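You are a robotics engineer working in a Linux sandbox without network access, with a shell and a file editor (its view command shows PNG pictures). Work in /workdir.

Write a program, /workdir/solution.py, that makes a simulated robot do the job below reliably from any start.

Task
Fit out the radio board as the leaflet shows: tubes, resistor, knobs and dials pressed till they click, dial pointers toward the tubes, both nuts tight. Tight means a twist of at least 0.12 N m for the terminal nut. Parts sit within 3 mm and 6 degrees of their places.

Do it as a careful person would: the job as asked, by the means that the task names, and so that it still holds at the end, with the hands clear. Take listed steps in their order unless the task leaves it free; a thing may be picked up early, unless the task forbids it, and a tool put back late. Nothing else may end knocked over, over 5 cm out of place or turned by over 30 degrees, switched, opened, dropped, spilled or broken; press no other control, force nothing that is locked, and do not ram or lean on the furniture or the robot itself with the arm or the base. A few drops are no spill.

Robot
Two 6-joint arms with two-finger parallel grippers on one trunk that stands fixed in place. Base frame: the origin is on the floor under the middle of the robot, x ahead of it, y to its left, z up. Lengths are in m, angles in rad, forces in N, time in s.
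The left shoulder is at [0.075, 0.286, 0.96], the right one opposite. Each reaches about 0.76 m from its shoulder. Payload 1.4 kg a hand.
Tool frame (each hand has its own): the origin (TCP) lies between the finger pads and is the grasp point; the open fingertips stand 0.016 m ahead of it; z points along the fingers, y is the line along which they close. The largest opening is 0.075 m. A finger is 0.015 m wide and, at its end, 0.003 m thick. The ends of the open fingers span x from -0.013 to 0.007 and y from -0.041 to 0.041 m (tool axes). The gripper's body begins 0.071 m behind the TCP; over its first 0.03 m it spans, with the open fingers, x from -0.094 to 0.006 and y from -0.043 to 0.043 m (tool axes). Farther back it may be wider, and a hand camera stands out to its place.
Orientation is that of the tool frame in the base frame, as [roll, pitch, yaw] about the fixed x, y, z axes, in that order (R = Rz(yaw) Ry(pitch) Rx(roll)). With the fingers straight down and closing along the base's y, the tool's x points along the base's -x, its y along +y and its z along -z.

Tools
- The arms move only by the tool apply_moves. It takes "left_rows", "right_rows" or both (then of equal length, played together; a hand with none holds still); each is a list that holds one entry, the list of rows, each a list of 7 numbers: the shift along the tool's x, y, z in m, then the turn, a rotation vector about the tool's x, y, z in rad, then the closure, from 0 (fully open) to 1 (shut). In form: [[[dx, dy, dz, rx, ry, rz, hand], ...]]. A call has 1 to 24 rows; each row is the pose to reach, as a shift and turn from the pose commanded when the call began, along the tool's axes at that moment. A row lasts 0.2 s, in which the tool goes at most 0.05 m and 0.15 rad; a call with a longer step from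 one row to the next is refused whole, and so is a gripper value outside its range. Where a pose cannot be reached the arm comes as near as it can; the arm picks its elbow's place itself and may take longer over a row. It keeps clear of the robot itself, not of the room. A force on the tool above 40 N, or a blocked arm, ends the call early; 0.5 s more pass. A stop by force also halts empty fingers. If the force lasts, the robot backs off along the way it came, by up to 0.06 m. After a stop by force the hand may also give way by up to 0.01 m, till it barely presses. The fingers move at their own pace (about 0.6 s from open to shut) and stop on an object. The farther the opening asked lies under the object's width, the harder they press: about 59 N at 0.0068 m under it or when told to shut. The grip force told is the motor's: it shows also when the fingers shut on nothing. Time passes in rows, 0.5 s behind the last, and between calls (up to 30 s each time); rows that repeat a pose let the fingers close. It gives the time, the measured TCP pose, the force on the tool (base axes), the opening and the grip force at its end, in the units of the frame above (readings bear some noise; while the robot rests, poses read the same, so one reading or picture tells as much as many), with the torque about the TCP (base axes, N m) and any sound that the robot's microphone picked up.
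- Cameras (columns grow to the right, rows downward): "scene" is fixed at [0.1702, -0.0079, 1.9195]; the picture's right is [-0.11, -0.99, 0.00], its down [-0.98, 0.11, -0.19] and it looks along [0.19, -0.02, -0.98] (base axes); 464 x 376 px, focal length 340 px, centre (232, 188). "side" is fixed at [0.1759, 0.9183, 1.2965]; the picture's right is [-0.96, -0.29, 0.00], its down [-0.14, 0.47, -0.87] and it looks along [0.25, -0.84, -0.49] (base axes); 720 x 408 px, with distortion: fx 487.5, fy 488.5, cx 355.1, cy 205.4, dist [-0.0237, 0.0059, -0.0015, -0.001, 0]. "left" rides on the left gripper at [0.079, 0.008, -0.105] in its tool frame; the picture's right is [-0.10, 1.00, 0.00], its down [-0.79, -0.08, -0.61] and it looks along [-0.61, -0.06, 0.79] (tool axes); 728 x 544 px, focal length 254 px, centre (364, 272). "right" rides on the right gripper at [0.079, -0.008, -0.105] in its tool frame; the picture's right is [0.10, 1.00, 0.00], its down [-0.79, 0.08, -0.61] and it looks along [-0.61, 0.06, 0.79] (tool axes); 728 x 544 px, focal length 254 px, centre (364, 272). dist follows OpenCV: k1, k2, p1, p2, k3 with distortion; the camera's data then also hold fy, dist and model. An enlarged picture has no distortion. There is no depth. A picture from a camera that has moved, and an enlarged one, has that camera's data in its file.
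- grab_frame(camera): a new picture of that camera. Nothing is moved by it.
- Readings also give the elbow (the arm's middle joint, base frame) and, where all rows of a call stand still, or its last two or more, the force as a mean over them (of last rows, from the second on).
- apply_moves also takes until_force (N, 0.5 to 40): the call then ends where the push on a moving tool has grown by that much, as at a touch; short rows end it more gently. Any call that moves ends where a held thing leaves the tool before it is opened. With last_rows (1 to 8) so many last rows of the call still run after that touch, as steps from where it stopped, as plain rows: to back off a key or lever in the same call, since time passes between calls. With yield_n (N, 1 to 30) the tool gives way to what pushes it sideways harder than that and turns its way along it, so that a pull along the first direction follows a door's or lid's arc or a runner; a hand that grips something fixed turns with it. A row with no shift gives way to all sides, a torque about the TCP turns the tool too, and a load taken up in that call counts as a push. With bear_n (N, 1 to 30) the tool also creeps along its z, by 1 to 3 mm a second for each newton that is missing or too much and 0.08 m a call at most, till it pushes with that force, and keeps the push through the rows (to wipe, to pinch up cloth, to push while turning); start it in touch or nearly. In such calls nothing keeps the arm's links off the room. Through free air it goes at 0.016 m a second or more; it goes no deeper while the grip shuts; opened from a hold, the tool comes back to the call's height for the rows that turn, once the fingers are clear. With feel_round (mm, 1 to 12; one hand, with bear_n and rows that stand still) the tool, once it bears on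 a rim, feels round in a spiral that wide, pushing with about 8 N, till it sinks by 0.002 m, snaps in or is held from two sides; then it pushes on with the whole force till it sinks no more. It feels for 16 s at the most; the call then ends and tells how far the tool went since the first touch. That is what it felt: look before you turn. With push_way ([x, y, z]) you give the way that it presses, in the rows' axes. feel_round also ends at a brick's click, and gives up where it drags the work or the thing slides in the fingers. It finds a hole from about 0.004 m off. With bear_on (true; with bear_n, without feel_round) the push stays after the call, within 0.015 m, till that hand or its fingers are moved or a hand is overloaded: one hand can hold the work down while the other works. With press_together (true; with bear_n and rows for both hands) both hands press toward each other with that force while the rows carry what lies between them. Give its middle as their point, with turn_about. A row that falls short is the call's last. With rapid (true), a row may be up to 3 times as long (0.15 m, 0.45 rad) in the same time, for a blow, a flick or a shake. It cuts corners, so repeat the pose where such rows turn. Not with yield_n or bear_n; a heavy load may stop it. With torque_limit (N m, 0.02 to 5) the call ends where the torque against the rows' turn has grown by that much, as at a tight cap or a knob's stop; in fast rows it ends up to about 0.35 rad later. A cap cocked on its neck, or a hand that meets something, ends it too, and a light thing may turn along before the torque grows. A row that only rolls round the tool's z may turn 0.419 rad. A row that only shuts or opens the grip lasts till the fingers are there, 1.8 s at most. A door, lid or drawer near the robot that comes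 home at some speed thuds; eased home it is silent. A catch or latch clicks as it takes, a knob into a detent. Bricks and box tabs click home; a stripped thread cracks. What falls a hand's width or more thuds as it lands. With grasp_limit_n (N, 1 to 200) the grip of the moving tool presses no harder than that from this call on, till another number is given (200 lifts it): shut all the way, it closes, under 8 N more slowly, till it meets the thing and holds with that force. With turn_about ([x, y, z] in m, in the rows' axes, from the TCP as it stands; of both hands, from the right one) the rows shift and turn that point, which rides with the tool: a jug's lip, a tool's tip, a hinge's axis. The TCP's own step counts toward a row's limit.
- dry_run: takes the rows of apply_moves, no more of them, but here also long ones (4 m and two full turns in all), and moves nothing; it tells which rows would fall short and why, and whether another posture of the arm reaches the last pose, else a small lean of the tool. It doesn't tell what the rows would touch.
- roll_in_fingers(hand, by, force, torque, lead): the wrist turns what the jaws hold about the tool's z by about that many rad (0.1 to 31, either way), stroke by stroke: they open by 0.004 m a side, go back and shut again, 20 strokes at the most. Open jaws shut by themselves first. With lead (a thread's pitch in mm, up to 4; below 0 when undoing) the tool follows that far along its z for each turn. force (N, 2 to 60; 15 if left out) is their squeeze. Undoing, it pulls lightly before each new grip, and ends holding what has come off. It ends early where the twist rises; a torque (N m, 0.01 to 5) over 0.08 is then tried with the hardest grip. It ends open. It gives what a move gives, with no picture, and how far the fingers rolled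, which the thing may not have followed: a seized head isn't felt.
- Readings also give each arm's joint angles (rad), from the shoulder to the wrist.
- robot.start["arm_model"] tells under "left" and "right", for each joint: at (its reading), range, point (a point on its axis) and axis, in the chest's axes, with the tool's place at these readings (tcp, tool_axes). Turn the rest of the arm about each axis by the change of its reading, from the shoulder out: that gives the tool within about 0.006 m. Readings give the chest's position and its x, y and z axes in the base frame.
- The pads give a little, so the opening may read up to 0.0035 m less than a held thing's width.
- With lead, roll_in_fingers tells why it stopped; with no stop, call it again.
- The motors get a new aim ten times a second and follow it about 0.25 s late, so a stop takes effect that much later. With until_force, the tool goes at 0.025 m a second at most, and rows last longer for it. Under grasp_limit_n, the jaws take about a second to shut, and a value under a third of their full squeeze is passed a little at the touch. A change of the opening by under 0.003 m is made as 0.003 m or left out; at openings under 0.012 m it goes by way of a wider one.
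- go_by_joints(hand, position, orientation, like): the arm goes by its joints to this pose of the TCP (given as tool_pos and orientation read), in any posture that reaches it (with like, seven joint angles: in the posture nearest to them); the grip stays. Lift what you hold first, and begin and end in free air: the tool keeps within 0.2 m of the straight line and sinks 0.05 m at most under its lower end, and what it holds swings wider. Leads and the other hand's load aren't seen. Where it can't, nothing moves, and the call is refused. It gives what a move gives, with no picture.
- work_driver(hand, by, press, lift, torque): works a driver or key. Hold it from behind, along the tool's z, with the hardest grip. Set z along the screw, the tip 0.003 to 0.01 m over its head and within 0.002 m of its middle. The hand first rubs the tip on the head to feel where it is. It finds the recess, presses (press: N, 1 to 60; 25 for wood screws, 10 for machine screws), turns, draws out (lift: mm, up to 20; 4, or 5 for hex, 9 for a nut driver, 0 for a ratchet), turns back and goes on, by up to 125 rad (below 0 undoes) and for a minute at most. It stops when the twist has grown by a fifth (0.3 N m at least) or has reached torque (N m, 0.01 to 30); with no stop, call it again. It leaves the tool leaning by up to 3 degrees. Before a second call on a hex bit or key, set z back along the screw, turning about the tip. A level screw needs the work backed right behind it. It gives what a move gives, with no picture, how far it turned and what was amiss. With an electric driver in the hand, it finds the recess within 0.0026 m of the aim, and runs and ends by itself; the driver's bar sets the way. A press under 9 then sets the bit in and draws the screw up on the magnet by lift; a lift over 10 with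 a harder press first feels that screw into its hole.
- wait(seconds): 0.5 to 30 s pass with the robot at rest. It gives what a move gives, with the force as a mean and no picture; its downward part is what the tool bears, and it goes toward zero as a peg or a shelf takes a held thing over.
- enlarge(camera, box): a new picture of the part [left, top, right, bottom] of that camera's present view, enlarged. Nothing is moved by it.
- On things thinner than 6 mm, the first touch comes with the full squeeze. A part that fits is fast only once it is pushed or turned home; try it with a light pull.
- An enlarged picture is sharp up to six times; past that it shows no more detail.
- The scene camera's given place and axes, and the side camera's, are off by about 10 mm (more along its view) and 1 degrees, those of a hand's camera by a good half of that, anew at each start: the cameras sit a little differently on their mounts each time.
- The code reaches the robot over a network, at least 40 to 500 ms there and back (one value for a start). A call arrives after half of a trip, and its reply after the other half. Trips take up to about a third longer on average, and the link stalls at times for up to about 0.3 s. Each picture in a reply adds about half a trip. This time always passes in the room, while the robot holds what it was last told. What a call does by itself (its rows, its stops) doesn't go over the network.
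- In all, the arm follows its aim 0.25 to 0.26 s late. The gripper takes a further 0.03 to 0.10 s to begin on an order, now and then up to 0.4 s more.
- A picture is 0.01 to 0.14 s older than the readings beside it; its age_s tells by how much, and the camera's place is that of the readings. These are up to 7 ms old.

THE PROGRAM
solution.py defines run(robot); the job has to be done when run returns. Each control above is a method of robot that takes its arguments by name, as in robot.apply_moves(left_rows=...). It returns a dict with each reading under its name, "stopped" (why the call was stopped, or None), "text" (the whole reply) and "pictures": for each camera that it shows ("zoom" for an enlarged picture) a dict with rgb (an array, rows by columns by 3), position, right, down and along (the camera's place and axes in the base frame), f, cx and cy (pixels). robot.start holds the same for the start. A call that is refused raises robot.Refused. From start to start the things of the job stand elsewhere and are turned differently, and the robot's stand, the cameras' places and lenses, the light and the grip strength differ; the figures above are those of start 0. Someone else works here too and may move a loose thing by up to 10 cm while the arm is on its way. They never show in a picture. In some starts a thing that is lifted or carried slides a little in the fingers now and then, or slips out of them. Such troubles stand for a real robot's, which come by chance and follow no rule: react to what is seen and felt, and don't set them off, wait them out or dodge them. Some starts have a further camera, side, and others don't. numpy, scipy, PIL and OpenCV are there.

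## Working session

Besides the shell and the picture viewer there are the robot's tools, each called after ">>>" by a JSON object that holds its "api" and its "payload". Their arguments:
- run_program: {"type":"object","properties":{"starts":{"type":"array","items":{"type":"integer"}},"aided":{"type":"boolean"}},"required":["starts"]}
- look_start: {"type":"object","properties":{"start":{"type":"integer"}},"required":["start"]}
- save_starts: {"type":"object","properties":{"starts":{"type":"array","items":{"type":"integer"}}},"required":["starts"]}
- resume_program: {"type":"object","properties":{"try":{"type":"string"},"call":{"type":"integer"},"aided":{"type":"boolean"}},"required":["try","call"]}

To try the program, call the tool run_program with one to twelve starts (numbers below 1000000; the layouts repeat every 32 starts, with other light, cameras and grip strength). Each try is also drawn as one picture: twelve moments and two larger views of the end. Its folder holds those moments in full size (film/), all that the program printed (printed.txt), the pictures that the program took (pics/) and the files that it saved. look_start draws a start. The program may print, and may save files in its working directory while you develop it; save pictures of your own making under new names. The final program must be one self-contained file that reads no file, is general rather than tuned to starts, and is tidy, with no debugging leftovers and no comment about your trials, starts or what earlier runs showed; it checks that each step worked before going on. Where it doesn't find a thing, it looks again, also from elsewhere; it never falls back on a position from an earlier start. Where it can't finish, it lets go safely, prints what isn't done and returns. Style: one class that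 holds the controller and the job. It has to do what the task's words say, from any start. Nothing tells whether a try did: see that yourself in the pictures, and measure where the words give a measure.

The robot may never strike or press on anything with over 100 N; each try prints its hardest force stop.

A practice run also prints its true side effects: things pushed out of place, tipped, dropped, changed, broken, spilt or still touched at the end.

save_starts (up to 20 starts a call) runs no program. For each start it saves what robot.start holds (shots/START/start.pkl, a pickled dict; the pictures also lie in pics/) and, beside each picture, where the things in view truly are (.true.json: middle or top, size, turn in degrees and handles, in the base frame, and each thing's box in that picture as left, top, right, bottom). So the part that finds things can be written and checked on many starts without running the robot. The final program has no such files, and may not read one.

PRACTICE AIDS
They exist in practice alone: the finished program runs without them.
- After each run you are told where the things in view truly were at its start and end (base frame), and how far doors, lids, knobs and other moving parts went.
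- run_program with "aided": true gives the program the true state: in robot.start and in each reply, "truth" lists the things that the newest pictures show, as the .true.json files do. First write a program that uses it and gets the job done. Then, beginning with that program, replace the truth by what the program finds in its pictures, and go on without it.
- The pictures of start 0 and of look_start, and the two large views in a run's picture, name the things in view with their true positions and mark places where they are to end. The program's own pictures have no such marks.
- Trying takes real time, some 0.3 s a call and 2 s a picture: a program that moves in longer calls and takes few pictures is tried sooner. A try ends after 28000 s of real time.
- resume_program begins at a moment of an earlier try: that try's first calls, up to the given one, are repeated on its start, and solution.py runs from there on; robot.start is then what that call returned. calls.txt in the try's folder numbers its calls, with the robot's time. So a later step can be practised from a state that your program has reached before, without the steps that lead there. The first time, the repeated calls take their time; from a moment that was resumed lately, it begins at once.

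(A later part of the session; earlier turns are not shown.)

```bash
cd /workdir; ls; ls src dev; wc -l src/*.py; cat src/a_head.py
```

```text
__pycache__
dev
mk.sh
mont.py
pics
runs
shots
solution.py
src
start0
tmp
truth.py
dev:
b1.py
b2.py
b3.py
b4.py
b5.py
b6.py
b7.py
c1.py
c2.py
e1.py
e2.py
e3.py
e4.py
e5.py
env0.py
exp.py
kin.py
lib.py
mk.sh
p1.py
p10.py
p11.py
p12.py
p2.py
p3.py
p4.py
p5.py
p6.py
p7.py
p8.py
p9.py
refine.py
sv.py
tap.py
trk.py
x1.py
x10.py
x2.py
x3.py
x4.py
x5.py
x6.py
x7.py
x8.py
x9.py

src:
a_head.py
b_model.py
b_search.py
c_control.py
d_plan.py
e_handle.py
f_nut.py
  162 src/a_head.py
  504 src/b_model.py
  170 src/b_search.py
  219 src/c_control.py
  151 src/d_plan.py
  111 src/e_handle.py
   32 src/f_nut.py
 1349 total
"""Fit out the breadboard radio in the order of its leaflet.

Both arms calibrate themselves on the board's markings, find the loose parts
with the hand cameras and fit them one by one under visual control.
Poses are 4x4 matrices in the base frame and may come in batches.
"""
from types import SimpleNamespace

import cv2
import numpy as np
from scipy.optimize import least_squares
from scipy.spatial.transform import Rotation

MM = 1e-3
DEG = np.pi / 180
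X, Y, Z = 0, 1, 2


def turn(axis, angle):
    """Pose turned about one coordinate axis."""
    angle = np.asarray(angle, float)
    pose = np.tile(np.eye(4), angle.shape + (1, 1))
    i, j = (axis + 1) % 3, (axis + 2) % 3
    pose[..., i, i] = pose[..., j, j] = np.cos(angle)
    pose[..., j, i] = np.sin(angle)
    pose[..., i, j] = -np.sin(angle)
    return pose


def shift(x=0.0, y=0.0, z=0.0):
    """Pose moved along the coordinate axes."""
    offset = np.stack(np.broadcast_arrays(x, y, z), -1)
    pose = np.tile(np.eye(4), offset.shape[:-1] + (1, 1))
    pose[..., :3, 3] = offset
    return pose


def invert(pose):
    inverse = np.array(pose)
    inverse[..., :3, :3] = np.swapaxes(pose[..., :3, :3], -1, -2)
    inverse[..., :3, 3:] = -inverse[..., :3, :3] @ pose[..., :3, 3:]
    return inverse


def to_pose(step):
    """Pose from a shift followed by a rotation vector."""
    step = np.asarray(step, float)
    pose = shift(step[..., 0], step[..., 1], step[..., 2])
    pose[..., :3, :3] = Rotation.from_rotvec(step[..., 3:]).as_matrix()
    return pose


def to_step(pose):
    return np.concatenate([pose[..., :3, 3], Rotation.from_matrix(pose[..., :3, :3]).as_rotvec()], -1)


def carry(pose, points):
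    """Points of a frame, seen from the frame that the pose is given in."""
    return points @ np.swapaxes(pose[..., :3, :3], -1, -2) + pose[..., None, :3, 3]


def length(vectors):
    return np.linalg.norm(vectors, axis=-1)


def unit(vectors):
    return vectors / (length(vectors)[..., None] + 1e-12)


def grid(*axes):
    """All combinations of the given values, as one flat array for each axis."""
    return [values.ravel() for values in np.meshgrid(*axes, indexing="ij")]


def wrap(angle, period=2 * np.pi):
    return (angle + period / 2) % period - period / 2


def heading_of(pose):
    return np.arctan2(pose[1, 0], pose[0, 0])


def pointing(heading, lean, roll=0.0):
    """Tool orientation: fingers down, leaning toward a heading, camera behind them."""
    return turn(Z, heading) @ turn(Y, np.pi - np.asarray(lean)) @ turn(Z, roll)


# The robot. Each joint is given by its axis and its offset from the joint before.
SIDE = {"left": 1, "right": -1}
JOINTS = ((Z, shift()), (Y, shift(0.02)), (Y, shift(z=0.264)),
          (Y, shift(-0.06, 0, 0.245)), (X, shift(z=0.074)), (Z, shift()))
FLANGE = shift(0.044, 0, 0.1663)
LOWEST = np.array([-2.5, -1.5, 0.36, -1.51, -1.51, -2.03])
HIGHEST = np.array([2.5, 2.0, 2.95, 1.51, 1.51, 2.03])
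STIFFNESS = np.array([80.0, 80.0, 80.0, 10.0, 10.0, 10.0])
FRICTION_LAG = np.array([0.15, 0.4, 0.3, 0.25, 0.2, 0.2]) * DEG
JOINT_STEP = np.array([0.14, 0.14, 0.16, 0.25, 0.25, 0.3])
RUN_UP = np.array([0.7, 1.2, 1.0, 1.6, 1.6, 1.6]) * DEG
MASSES = ((1, 1.47, (0, 0, 0.132)), (2, 0.98, (-0.03, 0, 0.122)), (3, 0.47, (0, 0, 0.037)),
          (4, 0.4, (0, 0, 0.03)), (5, 0.7, (0.009, 0, 0.086)))
MOUNT = {"left": to_pose([0.0794, 0.0077, -0.1045, -0.4964, -0.5473, 1.6020]),
         "right": to_pose([0.0791, -0.0077, -0.1040, -0.5332, -0.4845, 1.4156])}
OPENING = 0.075
PARKED = np.array([0, -0.29, 2.0, 1.44, 0, 0])
# Spread of an arm's errors: joint offsets, sag, foot pose and camera mount.
ARM_SPREAD = np.r_[0.01, 0.02, 0.02, 0.05, 0.05, 0.05, 1e-6, 0.001, 0.002, 0.006, 0.015, 1e-6,
                   [0.004] * 3, 0.015, 0.02, 0.002, [0.005] * 3, [0.008] * 3]
# Corners (x, z, thickness) of a finger and (x, y, z) of the gripper's body.
FINGER = np.array([(6, 16, 3), (-7, 16, 3), (6, -10, 8), (6, -45, 21), (6, -62, 21),
                   (-67, -36, 12), (-100, -52, 21), (-100, -62, 21)]) * MM
BODY = np.array(grid((-96, 7), (-46, 46), (-60, -90))).T * MM


def outward(hand, x, y):
    """Heading from an arm's foot to a place."""
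    return np.arctan2(y - 0.3 * SIDE[hand], x - 0.06)


def chain(angles):
    """Frames of the six joints and of the tool, seen from the arm's foot."""
    frames = [np.eye(4)]
    for k, (axis, offset) in enumerate(JOINTS):
        frames.append(frames[-1] @ offset @ turn(axis, angles[..., k]))
    return frames[1:] + [frames[-1] @ FLANGE]


def solve_chain(pose):
    """Joint angles, elbow up, for a tool pose seen from the arm's foot; NaN out of reach."""
    wrist = pose @ invert(FLANGE)
    swing = np.arctan2(wrist[..., 1, 3], wrist[..., 0, 3])
    wrist = turn(Z, -swing) @ wrist
    pitch = np.arctan2(wrist[..., 0, 2], wrist[..., 2, 2]) % (2 * np.pi)
    out = wrist[..., 0, 3] - 0.02 - 0.074 * np.sin(pitch)
    up = wrist[..., 2, 3] - 0.074 * np.cos(pitch)
    upper, fore = 0.264, np.hypot(0.06, 0.245)
    cosine = (out ** 2 + up ** 2 - upper ** 2 - fore ** 2) / (2 * upper * fore)
    bend = np.where(abs(cosine) < 1, np.arccos(np.clip(cosine, -1, 1)), np.nan)
    shoulder = np.arctan2(out, up) - np.arctan2(fore * np.sin(bend), upper + fore * cosine)
    elbow = bend + np.arctan2(0.06, 0.245)
    return np.stack([swing, shoulder, elbow, pitch - shoulder - elbow, -np.arcsin(np.clip(wrist[..., 1, 2], -1, 1)),
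                     np.arctan2(wrist[..., 1, 0], wrist[..., 1, 1])], -1)


def joint_torques(frames, point, force, joints=6):
    """Torques that a force at a point puts on the first joints."""
    torques = np.zeros(point.shape[:-1] + (6,))
    for k in range(joints):
        moment = np.cross(point - frames[k][..., :3, 3], force)
        torques[..., k] = (moment * frames[k][..., :3, JOINTS[k][0]]).sum(-1)
    return torques


def weight_torques(angles):
    frames = chain(angles)
    return sum(joint_torques(frames, (frames[k] @ np.r_[centre, 1])[..., :3], (0, 0, -9.81 * mass), k + 1)
               for k, mass, centre in MASSES)


def finger_corners(width):
    """Corners of both fingers in the tool frame."""
    x, z, thickness = np.vstack([FINGER, FINGER * (1, 1, 0)]).T
    return [np.c_[x, side * (width / 2 + thickness), z] for side in (-1, 1)]
```

```bash
cd /workdir; cat src/b_model.py
```

```text
# Colours are square roots of RGB. Shiny surfaces take any colour, so they have none.
BLACK, WHITE, CREAM = (0.25, 0.25, 0.25), (0.95, 0.92, 0.88), (0.9, 0.85, 0.72)
WOOD, MAHOGANY = (0.72, 0.62, 0.5), (0.55, 0.42, 0.38)
BRASS, AMBER, COPPER, YELLOW = (0.72, 0.58, 0.3), (0.82, 0.56, 0.25), (0.75, 0.45, 0.28), (0.95, 0.8, 0.3)
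GREEN, RED, BLUE = (0.42, 0.65, 0.42), (0.8, 0.38, 0.36), (0.42, 0.52, 0.78)
SHINY = (np.nan,) * 3


def turned(*outline):
    """Solid of revolution from nodes (radius mm, height mm, colour up to the next node)."""
    outline = outline if outline[0][1] == outline[1][1] else ((0, *outline[0][1:]), *outline)
    nodes = np.array([node[:2] for node in outline]) * MM
    return SimpleNamespace(nodes=nodes, colours=np.array([node[2] for node in outline[:-1]]),
                           radius=nodes[:, 0].max(), height=nodes[:, 1].max())


def outer_radius(solid, heights):
    rising = solid.nodes[:solid.nodes[:, 1].argmax() + 1]
    return np.interp(heights, rising[:, 1], rising[:, 0], left=0, right=0)


def is_hidden(solid, points, eye):
    sight = points[:, None] + unit(eye - points)[:, None] * np.geomspace(0.002, 0.08, 14)[:, None]
    return (length(sight[..., :2]) < outer_radius(solid, sight[..., 2]) - 0.3 * MM).any(1)


def solid_edges(solid, eye, backdrop, spacing=2 * MM):
    """Visible edges of a turned solid as rows of point, tangent and contrast (right minus left)."""
    nodes, colours = solid.nodes, solid.colours
    slopes = np.diff(nodes, axis=0)
    normals = unit(slopes[:, ::-1] * (1, -1))
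    distance, bearing = np.hypot(eye[0], eye[1]), np.arctan2(eye[1], eye[0])
    rows = [np.zeros((0, 9))]
    for k in range(1, len(slopes)):
        radius, height = nodes[k]
        angle = np.linspace(0, 2 * np.pi, max(8, int(2 * np.pi * radius / spacing)), endpoint=False)
        below, above = normals[k - 1:k + 1] @ [distance * np.cos(angle - bearing) - radius,
                                               np.full_like(angle, eye[2] - height)] > 0
        convex = slopes[k - 1, 0] * slopes[k, 1] > slopes[k - 1, 1] * slopes[k, 0]
        painted = not np.array_equal(colours[k - 1], colours[k], equal_nan=True)
        contrast = np.where(below[:, None], colours[k - 1], backdrop) - np.where(above[:, None], colours[k], backdrop)
        tangent = np.c_[-np.sin(angle), np.cos(angle), 0 * angle]
        ring = np.c_[radius * np.cos(angle), radius * np.sin(angle), height + 0 * angle, tangent, contrast]
        rows.append(ring[(below & above & painted) | ((below != above) & convex)])
    for k in np.flatnonzero(normals[:, 0] > 0.1):
        cosine = normals[k] @ (nodes[k] - (0, eye[2])) / (normals[k, 0] * distance + 1e-12)
        count = round(length(slopes[k]) / spacing)
        if abs(cosine) < 1 and count:
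            radius, height = (nodes[k] + (np.arange(count)[:, None] + 0.5) / count * slopes[k]).T
            for side in (-1, 1):
                angle = bearing + side * np.arccos(cosine)
                out = np.array([np.cos(angle), np.sin(angle)])
                shared = np.r_[side * unit(np.r_[slopes[k, 0] * out, slopes[k, 1]]), backdrop - colours[k]]
                rows.append(np.c_[radius[:, None] * out, height, np.tile(shared, (count, 1))])
    edges = np.vstack(rows)
    return edges[~is_hidden(solid, edges[:, :3], eye)]


def outline_edges(corners, contrast, count=3):
    """Edges of a flat mark whose corners (mm) run counter-clockwise; contrast is outside minus inside."""
    corners = np.array(corners, float) * MM
    sides = np.roll(corners, -1, 0) - corners
    return np.array([np.r_[corner + side * share, unit(side), contrast] for corner, side in zip(corners, sides)
                     for share in np.linspace(0, 1, count + 2)[1:-1] if length(side) > 2 * MM])


def carry_edges(pose, edges):
    return np.c_[carry(pose, edges[:, :3]), edges[:, 3:6] @ pose[:3, :3].T, edges[:, 6:]]


# The board. Its frame lies in the middle of its top, x along it, y toward the tubes.
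TABLE = 0.74
BOARD_TOP = 0.0243
SOCKETS = [(x, 64) for x in (-140, -70, 0, 70, 140)]
COIL_PLACES = [(-105, 0), (0, 0), (105, 0)]
SHAFTS = [(-113, -70), (113, -70), (-50, -62), (50, -62)]
POSTS = [(-168, -4), (-168, -66)]
CLIPS = (159.7, -35.8)
SOCKET = turned((22.8, 0, BLACK), (22.8, 3.3, BLACK), (21.6, 4.5, BLACK), (18.7, 4.5, SHINY), (18.7, 19.7, CREAM),
                (15.3, 19.7, BLACK), (15.3, 4, BLACK))
SHAFT = turned((8.3, 0, SHINY), (8.3, 2.6, WHITE), (7.8, 3.3, WHITE), (3, 3.3, BRASS), (3, 12.9, BRASS), (1.7, 14.4, BRASS),
               (0, 14.4, BRASS))
POST = turned((8.9, 0, BLACK), (8.9, 6.5, BLACK), (8, 7.5, BLACK), (2.8, 7.5, BRASS), (2.8, 17, BRASS), (1.9, 18.6, BRASS),
              (0, 18.6, BRASS))
COIL_BASE = {colour: turned((20.7, 0, CREAM), (20.8, 7.5, CREAM), (19.2, 9.7, CREAM), (18.2, 9.7, colour),
                            (13.5, 9.7, CREAM), (0, 9.7, CREAM)) for colour in (GREEN, RED, BLUE)}
PIN_HOLE = turned((4, 9.7, CREAM), (2.5, 9.7, BLACK), (0, 9.7, BLACK))
FIXTURES = ([(SOCKET, x, y) for x, y in SOCKETS] + [(SHAFT, x, y) for x, y in SHAFTS] + [(POST, x, y) for x, y in POSTS]
            + [(COIL_BASE[colour], x, y) for colour, (x, y) in zip((GREEN, RED, BLUE), COIL_PLACES)]
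            + [(PIN_HOLE, x + pin, y) for x, y in COIL_PLACES for pin in (-8, 8)])
PRINT = np.subtract(MAHOGANY, WHITE)
POINTER_MARK = outline_edges([(0, 24.2, 0), (4, 32.8, 0), (-4, 32.8, 0)], PRINT)
TICK_MARK = outline_edges([(0.4, 26.5, 0), (0.4, 30, 0), (-0.4, 30, 0), (-0.4, 26.5, 0)], PRINT, 1)
MARKS = np.vstack([carry_edges(shift(x * MM, -62 * MM) @ turn(Z, 15 * DEG * k), TICK_MARK if k else POINTER_MARK)
                   for x in (-50, 50) for k in range(-5, 6)])


def board_edges(eye):
    return np.vstack([MARKS] + [carry_edges(shift(x * MM, y * MM), solid_edges(
        solid, eye - (x * MM, y * MM, 0), MAHOGANY, 4 * MM)) for solid, x, y in FIXTURES])


def project(view, points):
    """Picture coordinates of points; those behind the camera land far outside."""
    local = (points - view.pose[:3, 3]) @ view.pose[:3, :3]
    return local[..., :2] / np.maximum(local[..., 2:], 1e-4) * view.focal + view.centre - 0.5


def eye_in(view, pose):
    return (invert(pose) @ view.pose[:, 3])[:3]


def sample(image, pixels):
    pixels = np.clip(pixels, -9, 9999).astype(np.float32)
    return cv2.remap(image, pixels[..., 0], pixels[..., 1], cv2.INTER_LINEAR)


def blur(image, sigma):
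    return cv2.GaussianBlur(image, (0, 0), sigma)


def blurred(view, sigma):
    """The view's image, smoothed by about so many pixels."""
    level = round(2 * np.log2(max(sigma, 0.7)))
    if level not in view.smoothed:
        view.smoothed[level] = blur(view.image, 2 ** (level / 2))
    return view.smoothed[level]


def hide(view, points):
    """Mark what the hull of these points covers in the view as not to be used."""
    if ((points - view.pose[:3, 3]) @ view.pose[:3, 2]).min() > 0.005:
        hull = cv2.convexHull(np.clip(project(view, points), -2e4, 2e4).astype(np.int32))
        cv2.fillConvexPoly(view.clear, hull, 0)
        cv2.polylines(view.clear, [hull], True, 0, int(view.focal / 40))


def find_edges(view, edges, pose, reach):
    """Look across each edge for steps in colour; rows of gradient, noise, three offsets and their strengths."""
    rays = edges[:, :3] - eye_in(view, pose)
    across = unit(np.cross(rays, edges[:, 3:6]))
    middle = project(view, carry(pose, edges[:, :3]))
    stride = (project(view, carry(pose, edges[:, :3] + across * 1e-4)) - middle) * 1e4
    usable = sample(view.clear, middle[None])[0] == 255 if len(edges) else np.zeros(0, bool)
    if not usable.any():
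        return np.zeros((0, 13))
    edges, across, middle, stride = edges[usable], across[usable], middle[usable], stride[usable]
    pixel = 1 / length(stride)
    reach = np.maximum(reach, 1.5 * pixel)
    step = np.maximum(reach / 12, 0.5 * pixel)
    offsets = step[:, None] * np.arange(-18, 19)
    profile = sample(blurred(view, np.median(step / pixel)), middle[:, None] + offsets[..., None] * stride[:, None])
    change = (profile[:, 4:] - profile[:, :-4]) * max(0.6 / profile.mean(), 1)
    expected = (change * unit(np.nan_to_num(edges[:, None, 6:]))).sum(-1)
    response = np.where(np.isnan(edges[:, 6:7]), length(change), expected)
    before, here, after = response[:, :-2], response[:, 1:-1], response[:, 2:]
    bend = np.minimum(before + after - 2 * here, -1e-9)
    offsets = offsets[:, 3:-3] + step[:, None] * np.clip(0.5 * (before - after) / bend, -1, 1)
    strength = np.maximum(here, 0) ** 2 * ((here >= before) & (here > after) & (abs(offsets) < 1.3 * reach[:, None]))
    strength = strength / (strength + 0.05 ** 2 + 0.15 * strength.sum(1, keepdims=True)) * 1.2
    best = np.arange(len(edges))[:, None], np.argsort(-strength, 1)[:, :3]
    noise = np.hypot(np.hypot(0.15 * MM, 0.4 * pixel), 0.4 * step)
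    return np.c_[across, np.cross(edges[:, :3], across), noise, offsets[best], strength[best]]


def fit_edges(views, edges_for, pose, information, reaches, slack=0.0):
    """Move a model onto its edges in the views, held near the first pose by the prior information.

    Many trial moves are refined side by side. Gives the best one's pose, the share
    of its edges that were found, their number and what they tell.
    """
    first = pose
    for reach in np.multiply(reaches, MM):
        found = np.vstack([find_edges(view, edges_for(eye_in(view, pose)), pose, reach) for view in views])
        gradient, noise, offsets, strengths = found[:, :6], np.hypot(found[:, 6], slack), found[:, 7:10], found[:, 10:]
        products = (gradient[:, :, None] * gradient[:, None]).reshape(-1, 36)
        moved = to_step(invert(first) @ pose)
        spread = np.linalg.inv(information + gradient.T @ gradient / (len(found) + 1) / (0.3 * reach) ** 2)
        steps = TRIALS @ np.linalg.cholesky(spread).T
        for share in (0.4, 0.25, 0.15, 0.1, 0.1, 0.1):
            misses = (offsets - (steps @ gradient.T)[..., None]) / np.maximum(share * reach, 1.5 * noise)[:, None]
            agreement = strengths / (1 + misses ** 2) ** 2
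            weights = agreement / (2 * noise[:, None]) ** 2
            told = (weights.sum(-1) @ products).reshape(-1, 6, 6)
            pull = (weights * offsets).sum(-1) @ gradient - information @ moved
            steps = np.linalg.solve(told + information, pull[..., None])[..., 0]
        counts = (strengths * np.exp(-0.5 * misses ** 2)).max(-1).sum(-1)
        best = np.argmax(counts - 2 * (((moved + steps) @ information) * (moved + steps)).sum(-1))
        pose = pose @ to_pose(steps[best])
    return SimpleNamespace(pose=pose, share=counts[best] / max(len(found), 10), count=counts[best], information=told[best])


TRIALS = np.random.default_rng(0).normal(size=(24, 6)) * np.linspace(0, 1, 24)[:, None] ** 0.3


def certainty(*spreads):
    """Information matrix from the spreads of three shifts (mm) and three turns (degrees)."""
    return np.diag(1 / (np.array(spreads) * np.repeat([MM, DEG], 3)) ** 2)


# Maps of the table seen from above: rows run along x, columns along y.
CELL = 2.5 * MM
MAP_X, MAP_Y = np.meshgrid(np.arange(0.12, 0.88, CELL), np.arange(-0.72, 0.72, CELL), indexing="ij")
MAP = np.stack([MAP_X, MAP_Y, np.full_like(MAP_X, TABLE)], -1)


def map_pixels(view, height):
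    return project(view, MAP + (0, 0, height - TABLE))


def match(terms_at, yaws, allowed, count):
    """Scores and poses on the table, best first, at which maps are high at given offsets (map, x, y)."""
    best, turns = np.zeros(MAP_X.shape), np.zeros(MAP_X.shape)
    for yaw in yaws:
        terms = terms_at(yaw)
        offsets = np.round(carry(turn(Z, yaw), np.array([(x, y, 0) for _, x, y in terms])) / CELL).astype(int)
        score = sum(np.roll(term[0], -offset[:2], (0, 1)) for term, offset in zip(terms, offsets)) / len(terms)
        turns[score > best], best = yaw, np.maximum(best, score)
    best, matches = best * allowed, []
    for _ in range(count):
        at = np.unravel_index(best.argmax(), best.shape)
        matches.append((best[at], shift(*MAP[at]) @ turn(Z, turns[at])))
        best[length(MAP - MAP[at]) < 0.025] = 0
    return matches


def spot_board(view):
    """Likely board poses, best first: where dark sockets, pale coil bases and washers lie in their pattern."""
    grey = np.log(view.image.mean(-1))
    patterns = []
    for places, radius, height, sign in ((SOCKETS, 15, 14, -1), (COIL_PLACES, 20, 10, 1), (SHAFTS, 8, 3, 1)):
        pixels = map_pixels(view, TABLE + BOARD_TOP + height * MM)
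        above, cells = sample(grey, pixels), radius * MM / CELL
        blob = sign * (blur(above, 0.5 * cells) - blur(above, 1.1 * cells))
        slope = np.hypot(*np.gradient(blur(above, 0.8 * cells))) * cells
        evidence = np.clip((blob - slope) / 0.06, 0, 1) * (sample(view.clear, pixels) == 255)
        patterns += [(blur(cv2.dilate(evidence, np.ones((5, 5))), 1.5), x * MM, y * MM) for x, y in places]
    matches = []
    for yaw in np.arange(0, 360, 2) * DEG:
        score = 0
        for evidence, x, y in patterns:
            offset = np.round((turn(Z, yaw) @ (x, y, 0, 1))[:2] / CELL).astype(int)
            score = score + np.roll(evidence, -offset, (0, 1))
        at = np.unravel_index(score.argmax(), score.shape)
        matches.append((score[at], shift(MAP_X[at], MAP_Y[at], TABLE + BOARD_TOP) @ turn(Z, yaw)))
    return [pose for _, pose in sorted(matches, key=lambda match: -match[0])[:6]]


def search_board(view, guesses):
    """Fit the board from rough guesses, shaking them a little until one fit is convincing."""
    shakes = np.random.default_rng(0).normal(size=(8, 6)) * np.repeat([4 * MM, 2.5 * DEG], 3) * (1, 1, 2, 1, 1, 0.3)
    best = None
    for shake in [np.zeros(6), *shakes]:
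        for guess in guesses:
            fit = fit_edges([view], board_edges, guess @ to_pose(shake), certainty(15, 15, 15, 3, 3, 3),
                            (9, 7, 5, 4, 3, 2, 1.5, 1))
            if best is None or fit.count > best.count:
                best = fit
            if best.share > 0.48 and best.count > 60:
                return best
    return best if best.share > 0.38 and best.count > 60 else None


def tool_pose(hand, angles, errors):
    """True tool pose of an arm with these errors at these motor angles."""
    bent = angles + errors[:6] + errors[6:12] * weight_torques(angles)
    return foot_pose(hand, errors) @ chain(bent)[-1]


def foot_pose(hand, errors):
    return shift(0.06, 0.3 * SIDE[hand], 0.96) @ to_pose(errors[12:18])


def camera_mount(hand, errors):
    return MOUNT[hand] @ to_pose(errors[18:24])


NO_ERRORS = np.zeros(24)


def block(pose, half_x, half_y, bottom, top, radius=0.0):
    """Obstacle: an upright box in the pose's frame, widened by a radius; a cylinder where the box is thin."""
    return invert(pose @ shift(z=(bottom + top) / 2)), np.array([half_x, half_y, (top - bottom) / 2]), radius


def distance_to(obstacles, points):
    """Distance from each point to the table or the nearest obstacle; those far from it are left out."""
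    flat = points.reshape(-1, 3)
    columns, nearest = np.ascontiguousarray(flat.T, np.float32), flat[:, 2] - TABLE
    for inverse, half, radius in obstacles:
        centre = -inverse[:3, 3] @ inverse[:3, :3]
        reach = half @ abs(inverse[:3, :3]) + radius + 0.05
        near = np.flatnonzero(columns[2] < np.float32(centre[2] + reach[2]))
        for axis in (Y, X):
            near = near[abs(columns[axis, near] - centre[axis]) < reach[axis]]
        if len(near):
            x, y, z = abs(inverse[:3, :3] @ columns[:, near] + inverse[:3, 3:]) - half[:, None]
            side = np.hypot(np.maximum(x, 0), np.maximum(y, 0)) + np.minimum(np.maximum(x, y), 0) - radius
            outside = np.hypot(np.maximum(side, 0), np.maximum(z, 0))
            nearest[near] = np.minimum(nearest[near], outside + np.minimum(np.maximum(side, z), 0))
    return nearest.reshape(points.shape[:-1])


# Balls that cover a finger (x, z, radius) and the rest of the hand (x, y, z, radius).
FINGER_BALLS = np.array([
    (4.5, 14.5, 1.6), (-5.5, 14.5, 1.6), (4, 8, 2.2), (-12, 7, 2.2), (3, 0, 3), (-7, 0, 3), (-19, 0, 3), (2, -9, 4),
    (-12, -11, 4), (-28, -9, 4), (1, -20, 5.5), (-19, -23, 6), (-38, -19, 5), (-1, -33, 8), (-30, -36, 8),
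    (-52, -31, 6), (-4, -51, 11), (-25, -52, 11), (-48, -50, 11), (-70, -48, 10), (-91, -55, 10)]) * MM
HAND_BALLS = np.array(
    [(x, y, -75, 18) for x in (-80, -44, -8) for y in (-32, 0, 32)] + [(-44, 0, z, 34) for z in (-105, -135, -166)]
    + [(-84, 0, -100, 18), (0, 0, -113, 12), (28, 0, -114, 12), (56, 0, -115, 14), (88, 0, -117, 23)]) * MM
LINK_BALLS = {3: np.array([(0, 0, 0, 42), (-55, 0, 74, 38), (-55, 0, 35, 32)]) * MM,
              2: np.array([(-60, 0, 185, 34), (-60, 0, 125, 34)]) * MM}


def hand_balls(width):
    x, z, radius = FINGER_BALLS.T
    return np.vstack([np.c_[x, side * (width / 2 + radius), z, radius] for side in (-1, 1)] + [HAND_BALLS])


def place_block(pose, item):
    return item[0] @ invert(pose), item[1], item[2]


def peg(x, y, radius, top, bottom=0):
    return block(shift(x * MM, y * MM), 0, 0, bottom * MM, top * MM, radius * MM)


CLIP_BLOCKS = [block(shift((CLIPS[0] + x) * MM, (CLIPS[1] + y) * MM), 2.9 * MM, half * MM, 0, top * MM)
               for x in (-17, 17) for y, half, top in ((-6.8, 1.4, 13.2), (6.8, 1.4, 13.2), (0, 8, 7.5))]
BOARD_BLOCKS = ([block(shift(), 0.19, 0.1, -BOARD_TOP, 0)] + CLIP_BLOCKS
                + [peg(x, y, 20, 20) for x, y in SOCKETS] + [peg(x, y, 21.5, 10) for x, y in COIL_PLACES]
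                + [peg(x, y, 3, 14.5) for x, y in SHAFTS] + [peg(x, y, 3, 18.6) for x, y in POSTS]
                + [peg(x, y, 9, 7.5) for x, y in POSTS])


# The parts. Their frames lie in the middle of their feet, z along their axes.
def kind(name, solid, bands, grip, looks, rests, extras=(), marks=np.zeros((0, 9)), period=0.0):
    """A kind of part, covered by bands and held by its grip band; each is radius, bottom and top in mm.

    Extras are further solids with their x in mm. The period is the turn after which it looks the same.
    """
    balls = [(0, 0, height, radius) for radius, bottom, top in bands for height in
             np.linspace(bottom + min(radius, top - bottom) / 2, top - min(radius, top - bottom) / 2, 3)]
    return SimpleNamespace(name=name, solid=solid, extras=extras, marks=marks, period=period, grip=np.array(grip) * MM,
                           looks=looks, rests=rests,
                           blocks=[peg(0, 0, radius, top, bottom) for radius, bottom, top in bands],
                           balls=np.array(balls) * MM, height=bands[-1][2] * MM, radius=max(bands)[0] * MM)


def lying(middle, radius, tilt=90):
    """Rest pose of a part on its side, this far along its axis over the origin."""
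    return shift(z=radius * MM) @ turn(Y, tilt * DEG) @ shift(z=-middle * MM)


UPRIGHT, ANY_GREY = shift(), "dark grey pale"


def tube(name, colour, tints):
    return kind(name, turned((14.3, 0, BLACK), (15, 0.8, BLACK), (15, 25, BLACK), (14.2, 25, colour), (19.1, 55, colour),
                             (19.1, 71, colour), (12.5, 84.5, colour), (6, 88.7, colour), (0, 90, colour)),
                [(15, 0, 30), (19.2, 30, 90)], (19.1, 55, 71),
                [(12, "dark"), (40, tints), (58, tints), (76, tints)], [lying(45, 18.2, 86), shift(z=3 * MM)])


def coil(name, colour):
    return kind(name, turned((14.6, 9, BLACK), (14.6, 15.2, colour), (15, 15.8, colour), (15, 48.4, colour),
                             (14.6, 48.9, BLACK), (14.6, 54.6, BLACK), (13.2, 56, BLACK), (11.6, 56, colour), (0, 56, colour)),
                [(10, 0, 9), (15, 9, 56)], (15, 20, 54), [(along, name.split()[0]) for along in (23, 32, 41)],
                [UPRIGHT, lying(32, 15)], [(PIN, -8), (PIN, 8)], period=np.pi)


PIN = turned((1, 0, SHINY), (2, 1.8, SHINY), (2, 9, SHINY))
DIAL_MARKS = np.vstack([
    outline_edges([(0, 13, 24.3), (-4.7, -7.2, 24.3), (4.7, -7.2, 24.3)], np.subtract(BLACK, WHITE), 10),
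    outline_edges([(0.6, 16, 6.8), (0.6, 23, 3.4), (-0.6, 23, 3.4), (-0.6, 16, 6.8)], np.subtract(BLACK, WHITE))])
KINDS = {k.name: k for k in (
    tube("silvered tube", SHINY, ANY_GREY), tube("amber tube", AMBER, "amber"),
    coil("green coil", GREEN), coil("red coil", RED), coil("blue coil", BLUE),
    kind("can", turned((24.5, 0, COPPER), (24.3, 63.5, COPPER), (23.7, 65.3, COPPER), (22, 66, COPPER), (0, 66, COPPER)),
         [(24.5, 0, 66)], (24.5, 15, 63), [(8, "copper"), (30, "copper"), (55, "copper pale")], [UPRIGHT]),
    kind("resistor", turned((5, 0, SHINY), (5, 7.2, YELLOW), (5, 36.8, SHINY), (5, 44, SHINY), (0, 44, SHINY)),
         [(5, 0, 44)], (5, 10, 34), [(3, ANY_GREY), (12, "yellow"), (22, "yellow"), (32, "yellow"), (41, ANY_GREY)],
         [lying(22, 5)]),
    kind("nut", turned((7.8, 0, BRASS), (7.8, 4.5, BRASS), (11.3, 4.5, BRASS), (11.3, 12, BRASS), (10.6, 13, BRASS),
                       (3.3, 13, BLACK), (3.3, 0, BLACK)), [(11.5, 0, 13)], (11.4, 4.5, 13), [(9, "yellow amber pale")], [UPRIGHT]),
    kind("knob", turned((12.45, 0, CREAM), (12.4, 17, CREAM), (11.4, 18.8, CREAM), (9.7, 19.5, CREAM), (0, 19.5, CREAM)),
         [(12.5, 0, 19.5)], (12.5, 2, 17.5), [(9, "pale grey"), (17, "pale grey")], [UPRIGHT]),
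    kind("dial", turned((24, 0, BLACK), (24, 2.5, BLACK), (14.7, 7, BLACK), (14.7, 21.5, BLACK), (14, 23.3, BLACK),
                        (12.2, 24, BLACK), (0, 24, BLACK)), [(24, 0, 4), (19, 0, 6), (14.7, 6, 24)], (15, 8, 22),
         [(9, "dark grey")], [UPRIGHT], marks=DIAL_MARKS, period=2 * np.pi))}


def telling_edges(kind_of_part, eye):
    """Visible edges that tell how a part is spun about its axis."""
    edges = np.vstack([kind_of_part.marks] + [carry_edges(shift(x * MM), solid_edges(
        solid, eye - (x * MM, 0, 0), np.array(SHINY), 0.75 * MM)) for solid, x in kind_of_part.extras])
    return edges[~is_hidden(kind_of_part.solid, edges[:, :3], eye)]


def part_edges(kind_of_part, eye, backdrop):
    return np.vstack([solid_edges(kind_of_part.solid, eye, backdrop, 1.5 * MM), telling_edges(kind_of_part, eye)])


def find_spin(views, kind_of_part, pose):
    """The pose, spun to where its pins or marks show best, and by how much that beats any other spin."""
    spins = np.arange(-kind_of_part.period / 2, kind_of_part.period / 2, 3 * DEG)
    scores = np.zeros(len(spins))
    for k, spun in enumerate(pose @ turn(Z, spins)):
        for view in views:
            found = find_edges(view, telling_edges(kind_of_part, eye_in(view, spun)), spun, 0.6 * MM)
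            near = np.exp(-0.5 * (found[:, 7:10] / (2 * found[:, 6:7])) ** 2)
            scores[k] += ((found[:, 10:] * near).max(1) - 0.2).sum()
    best = scores.argmax()
    apart = abs(wrap(spins - spins[best], kind_of_part.period)) > 25 * DEG
    return pose @ turn(Z, spins[best]), scores[best] - max(scores[apart].max(), 0)


# The flat face of a finger: rows (a, b, c) of a x + b z < c.
PAD = np.array([(1, 0, 5 * MM), (0, 1, 15 * MM), (0, -1, 8 * MM), (-1, 0, 12 * MM), (-0.65, 0.76, 15.5 * MM)])


def to_grasps(kind_of_part, values):
    """Tool poses in a part's frame that close across its axis, and how much of its grip band lies on the pads.

    Values run from 0 to 1: the height in the band, the heading, the lean and the place on the pad.
    """
    _, bottom, top = kind_of_part.grip
    height, heading, lean, x, z = np.moveaxis(values, -1, 0)
    grasps = (shift(z=bottom + height * (top - bottom)) @ pointing(2 * np.pi * heading, 5.4 * lean - 2.7)
              @ shift((6 - 10 * x) * MM, 0, (4 - 18 * z) * MM))
    band = carry(invert(grasps), np.linspace((0, 0, bottom), (0, 0, top), 24))
    return grasps, (band[..., ::2] @ PAD[:, :2].T < PAD[:, 2]).all(-1).mean(-1) * (top - bottom)


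def jaws(kind_of_part, gap):
    """Opening that leaves this gap on each side of a part."""
    return min(2 * (kind_of_part.grip[0] + gap), OPENING)


def corners_of(kind_of_part, pose, margin=0.0):
    reach = kind_of_part.radius + margin
    return carry(pose, np.array(grid((-reach, reach), (-reach, reach), (-margin, kind_of_part.height + margin))).T)


def fit_part(views, kind_of_part, pose, information, reaches, backdrop=SHINY):
    return fit_edges(views, lambda eye: part_edges(kind_of_part, eye, np.array(backdrop)), pose, information, reaches)


def reframe(information, pose):
    """Information about moves in an outer frame, restated for moves of a frame at this pose in it."""
    rotation = pose[:3, :3]
    change = np.block([[rotation, np.cross(pose[:3, 3], rotation.T).T], [np.zeros((3, 3)), rotation]])
    return change.T @ information @ change


def resting(kind_of_part, pose, across, up, tilt, yaw):
    """Prior for a part on a level top, from spreads (mm, degrees) about its middle in the room's axes."""
    middle = (pose @ (0, 0, kind_of_part.height / 2, 1))[:3]
    return reframe(certainty(across, across, up, tilt, tilt, yaw), shift(*-middle) @ pose)


def block_points(item):
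    """Points whose hull is a round obstacle."""
    inverse, half, radius = item
    angle, z = grid(np.arange(12) * np.pi / 6, (-half[2], half[2]))
    return carry(invert(inverse), np.c_[radius * np.cos(angle), radius * np.sin(angle), z])


def settle_spin(kind_of_part, pose, like):
    """The same pose, with a round part spun about its axis to be most like another."""
    return pose if kind_of_part.period else pose @ turn(Z, -heading_of(invert(like) @ pose))


def place(name, x, y, z, entry, force, play, above=0, pose=shift()):
    """Where a part belongs (mm): it meets its mount so much higher, takes that push and has that play.

    Where it has to pass over something on its way down, it starts from farther above.
    """
    return SimpleNamespace(kind=KINDS[name], seat=shift(x * MM, y * MM, z * MM) @ pose, entry=entry * MM, force=force,
                           play=play * MM, headroom=(max(entry, above) + 12) * MM)


ON_ITS_SIDE = turn(Y, np.pi / 2) @ shift(z=-KINDS["resistor"].height / 2)
PLACES = ([place("silvered tube", *SOCKETS[k], 5.7, 14, 26, 1.0) for k in (0, 1, 2, 4)]
          + [place("amber tube", *SOCKETS[3], 5.7, 14, 26, 1.0)]
          + [place(colour + " coil", *spot, 1.2, 8.7, 0, 0.7) for colour, spot in zip(("green", "red", "blue"), COIL_PLACES)]
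          + [place("can", *COIL_PLACES[k], 0, 9.7, 0, 1.3, above=57) for k in (0, 2)]
          + [place("resistor", *CLIPS, 12.5, 5, 26, 0.8, pose=ON_ITS_SIDE)]
          + [place("nut", *spot, 13.2, 5.4, 0, 0.6) for spot in POSTS]
          + [place(name, *spot, 3.8, 10.6, 26, 0.7) for name, spot in zip(("knob", "knob", "dial", "dial"), SHAFTS)])
THREAD, PITCH, TWIST = 6 * MM, 1 * MM, 0.2
GAP, BACK_OFF, HOVER = 6 * MM, 45 * MM, 6 * MM


def centred(grasp):
    """The grasp once the fingers have drawn the part's axis into the plane between them."""
    held = invert(grasp)
    axis, foot = held[:3, 2], held[:3, 3]
    level = unit(axis * (1, 0, 1))
    middle = foot - axis * (foot @ axis)
    return invert(shift(*middle * (1, 0, 1)) @ to_pose(np.r_[0, 0, 0, np.cross(axis, level)]) @ shift(*-middle) @ held)
```

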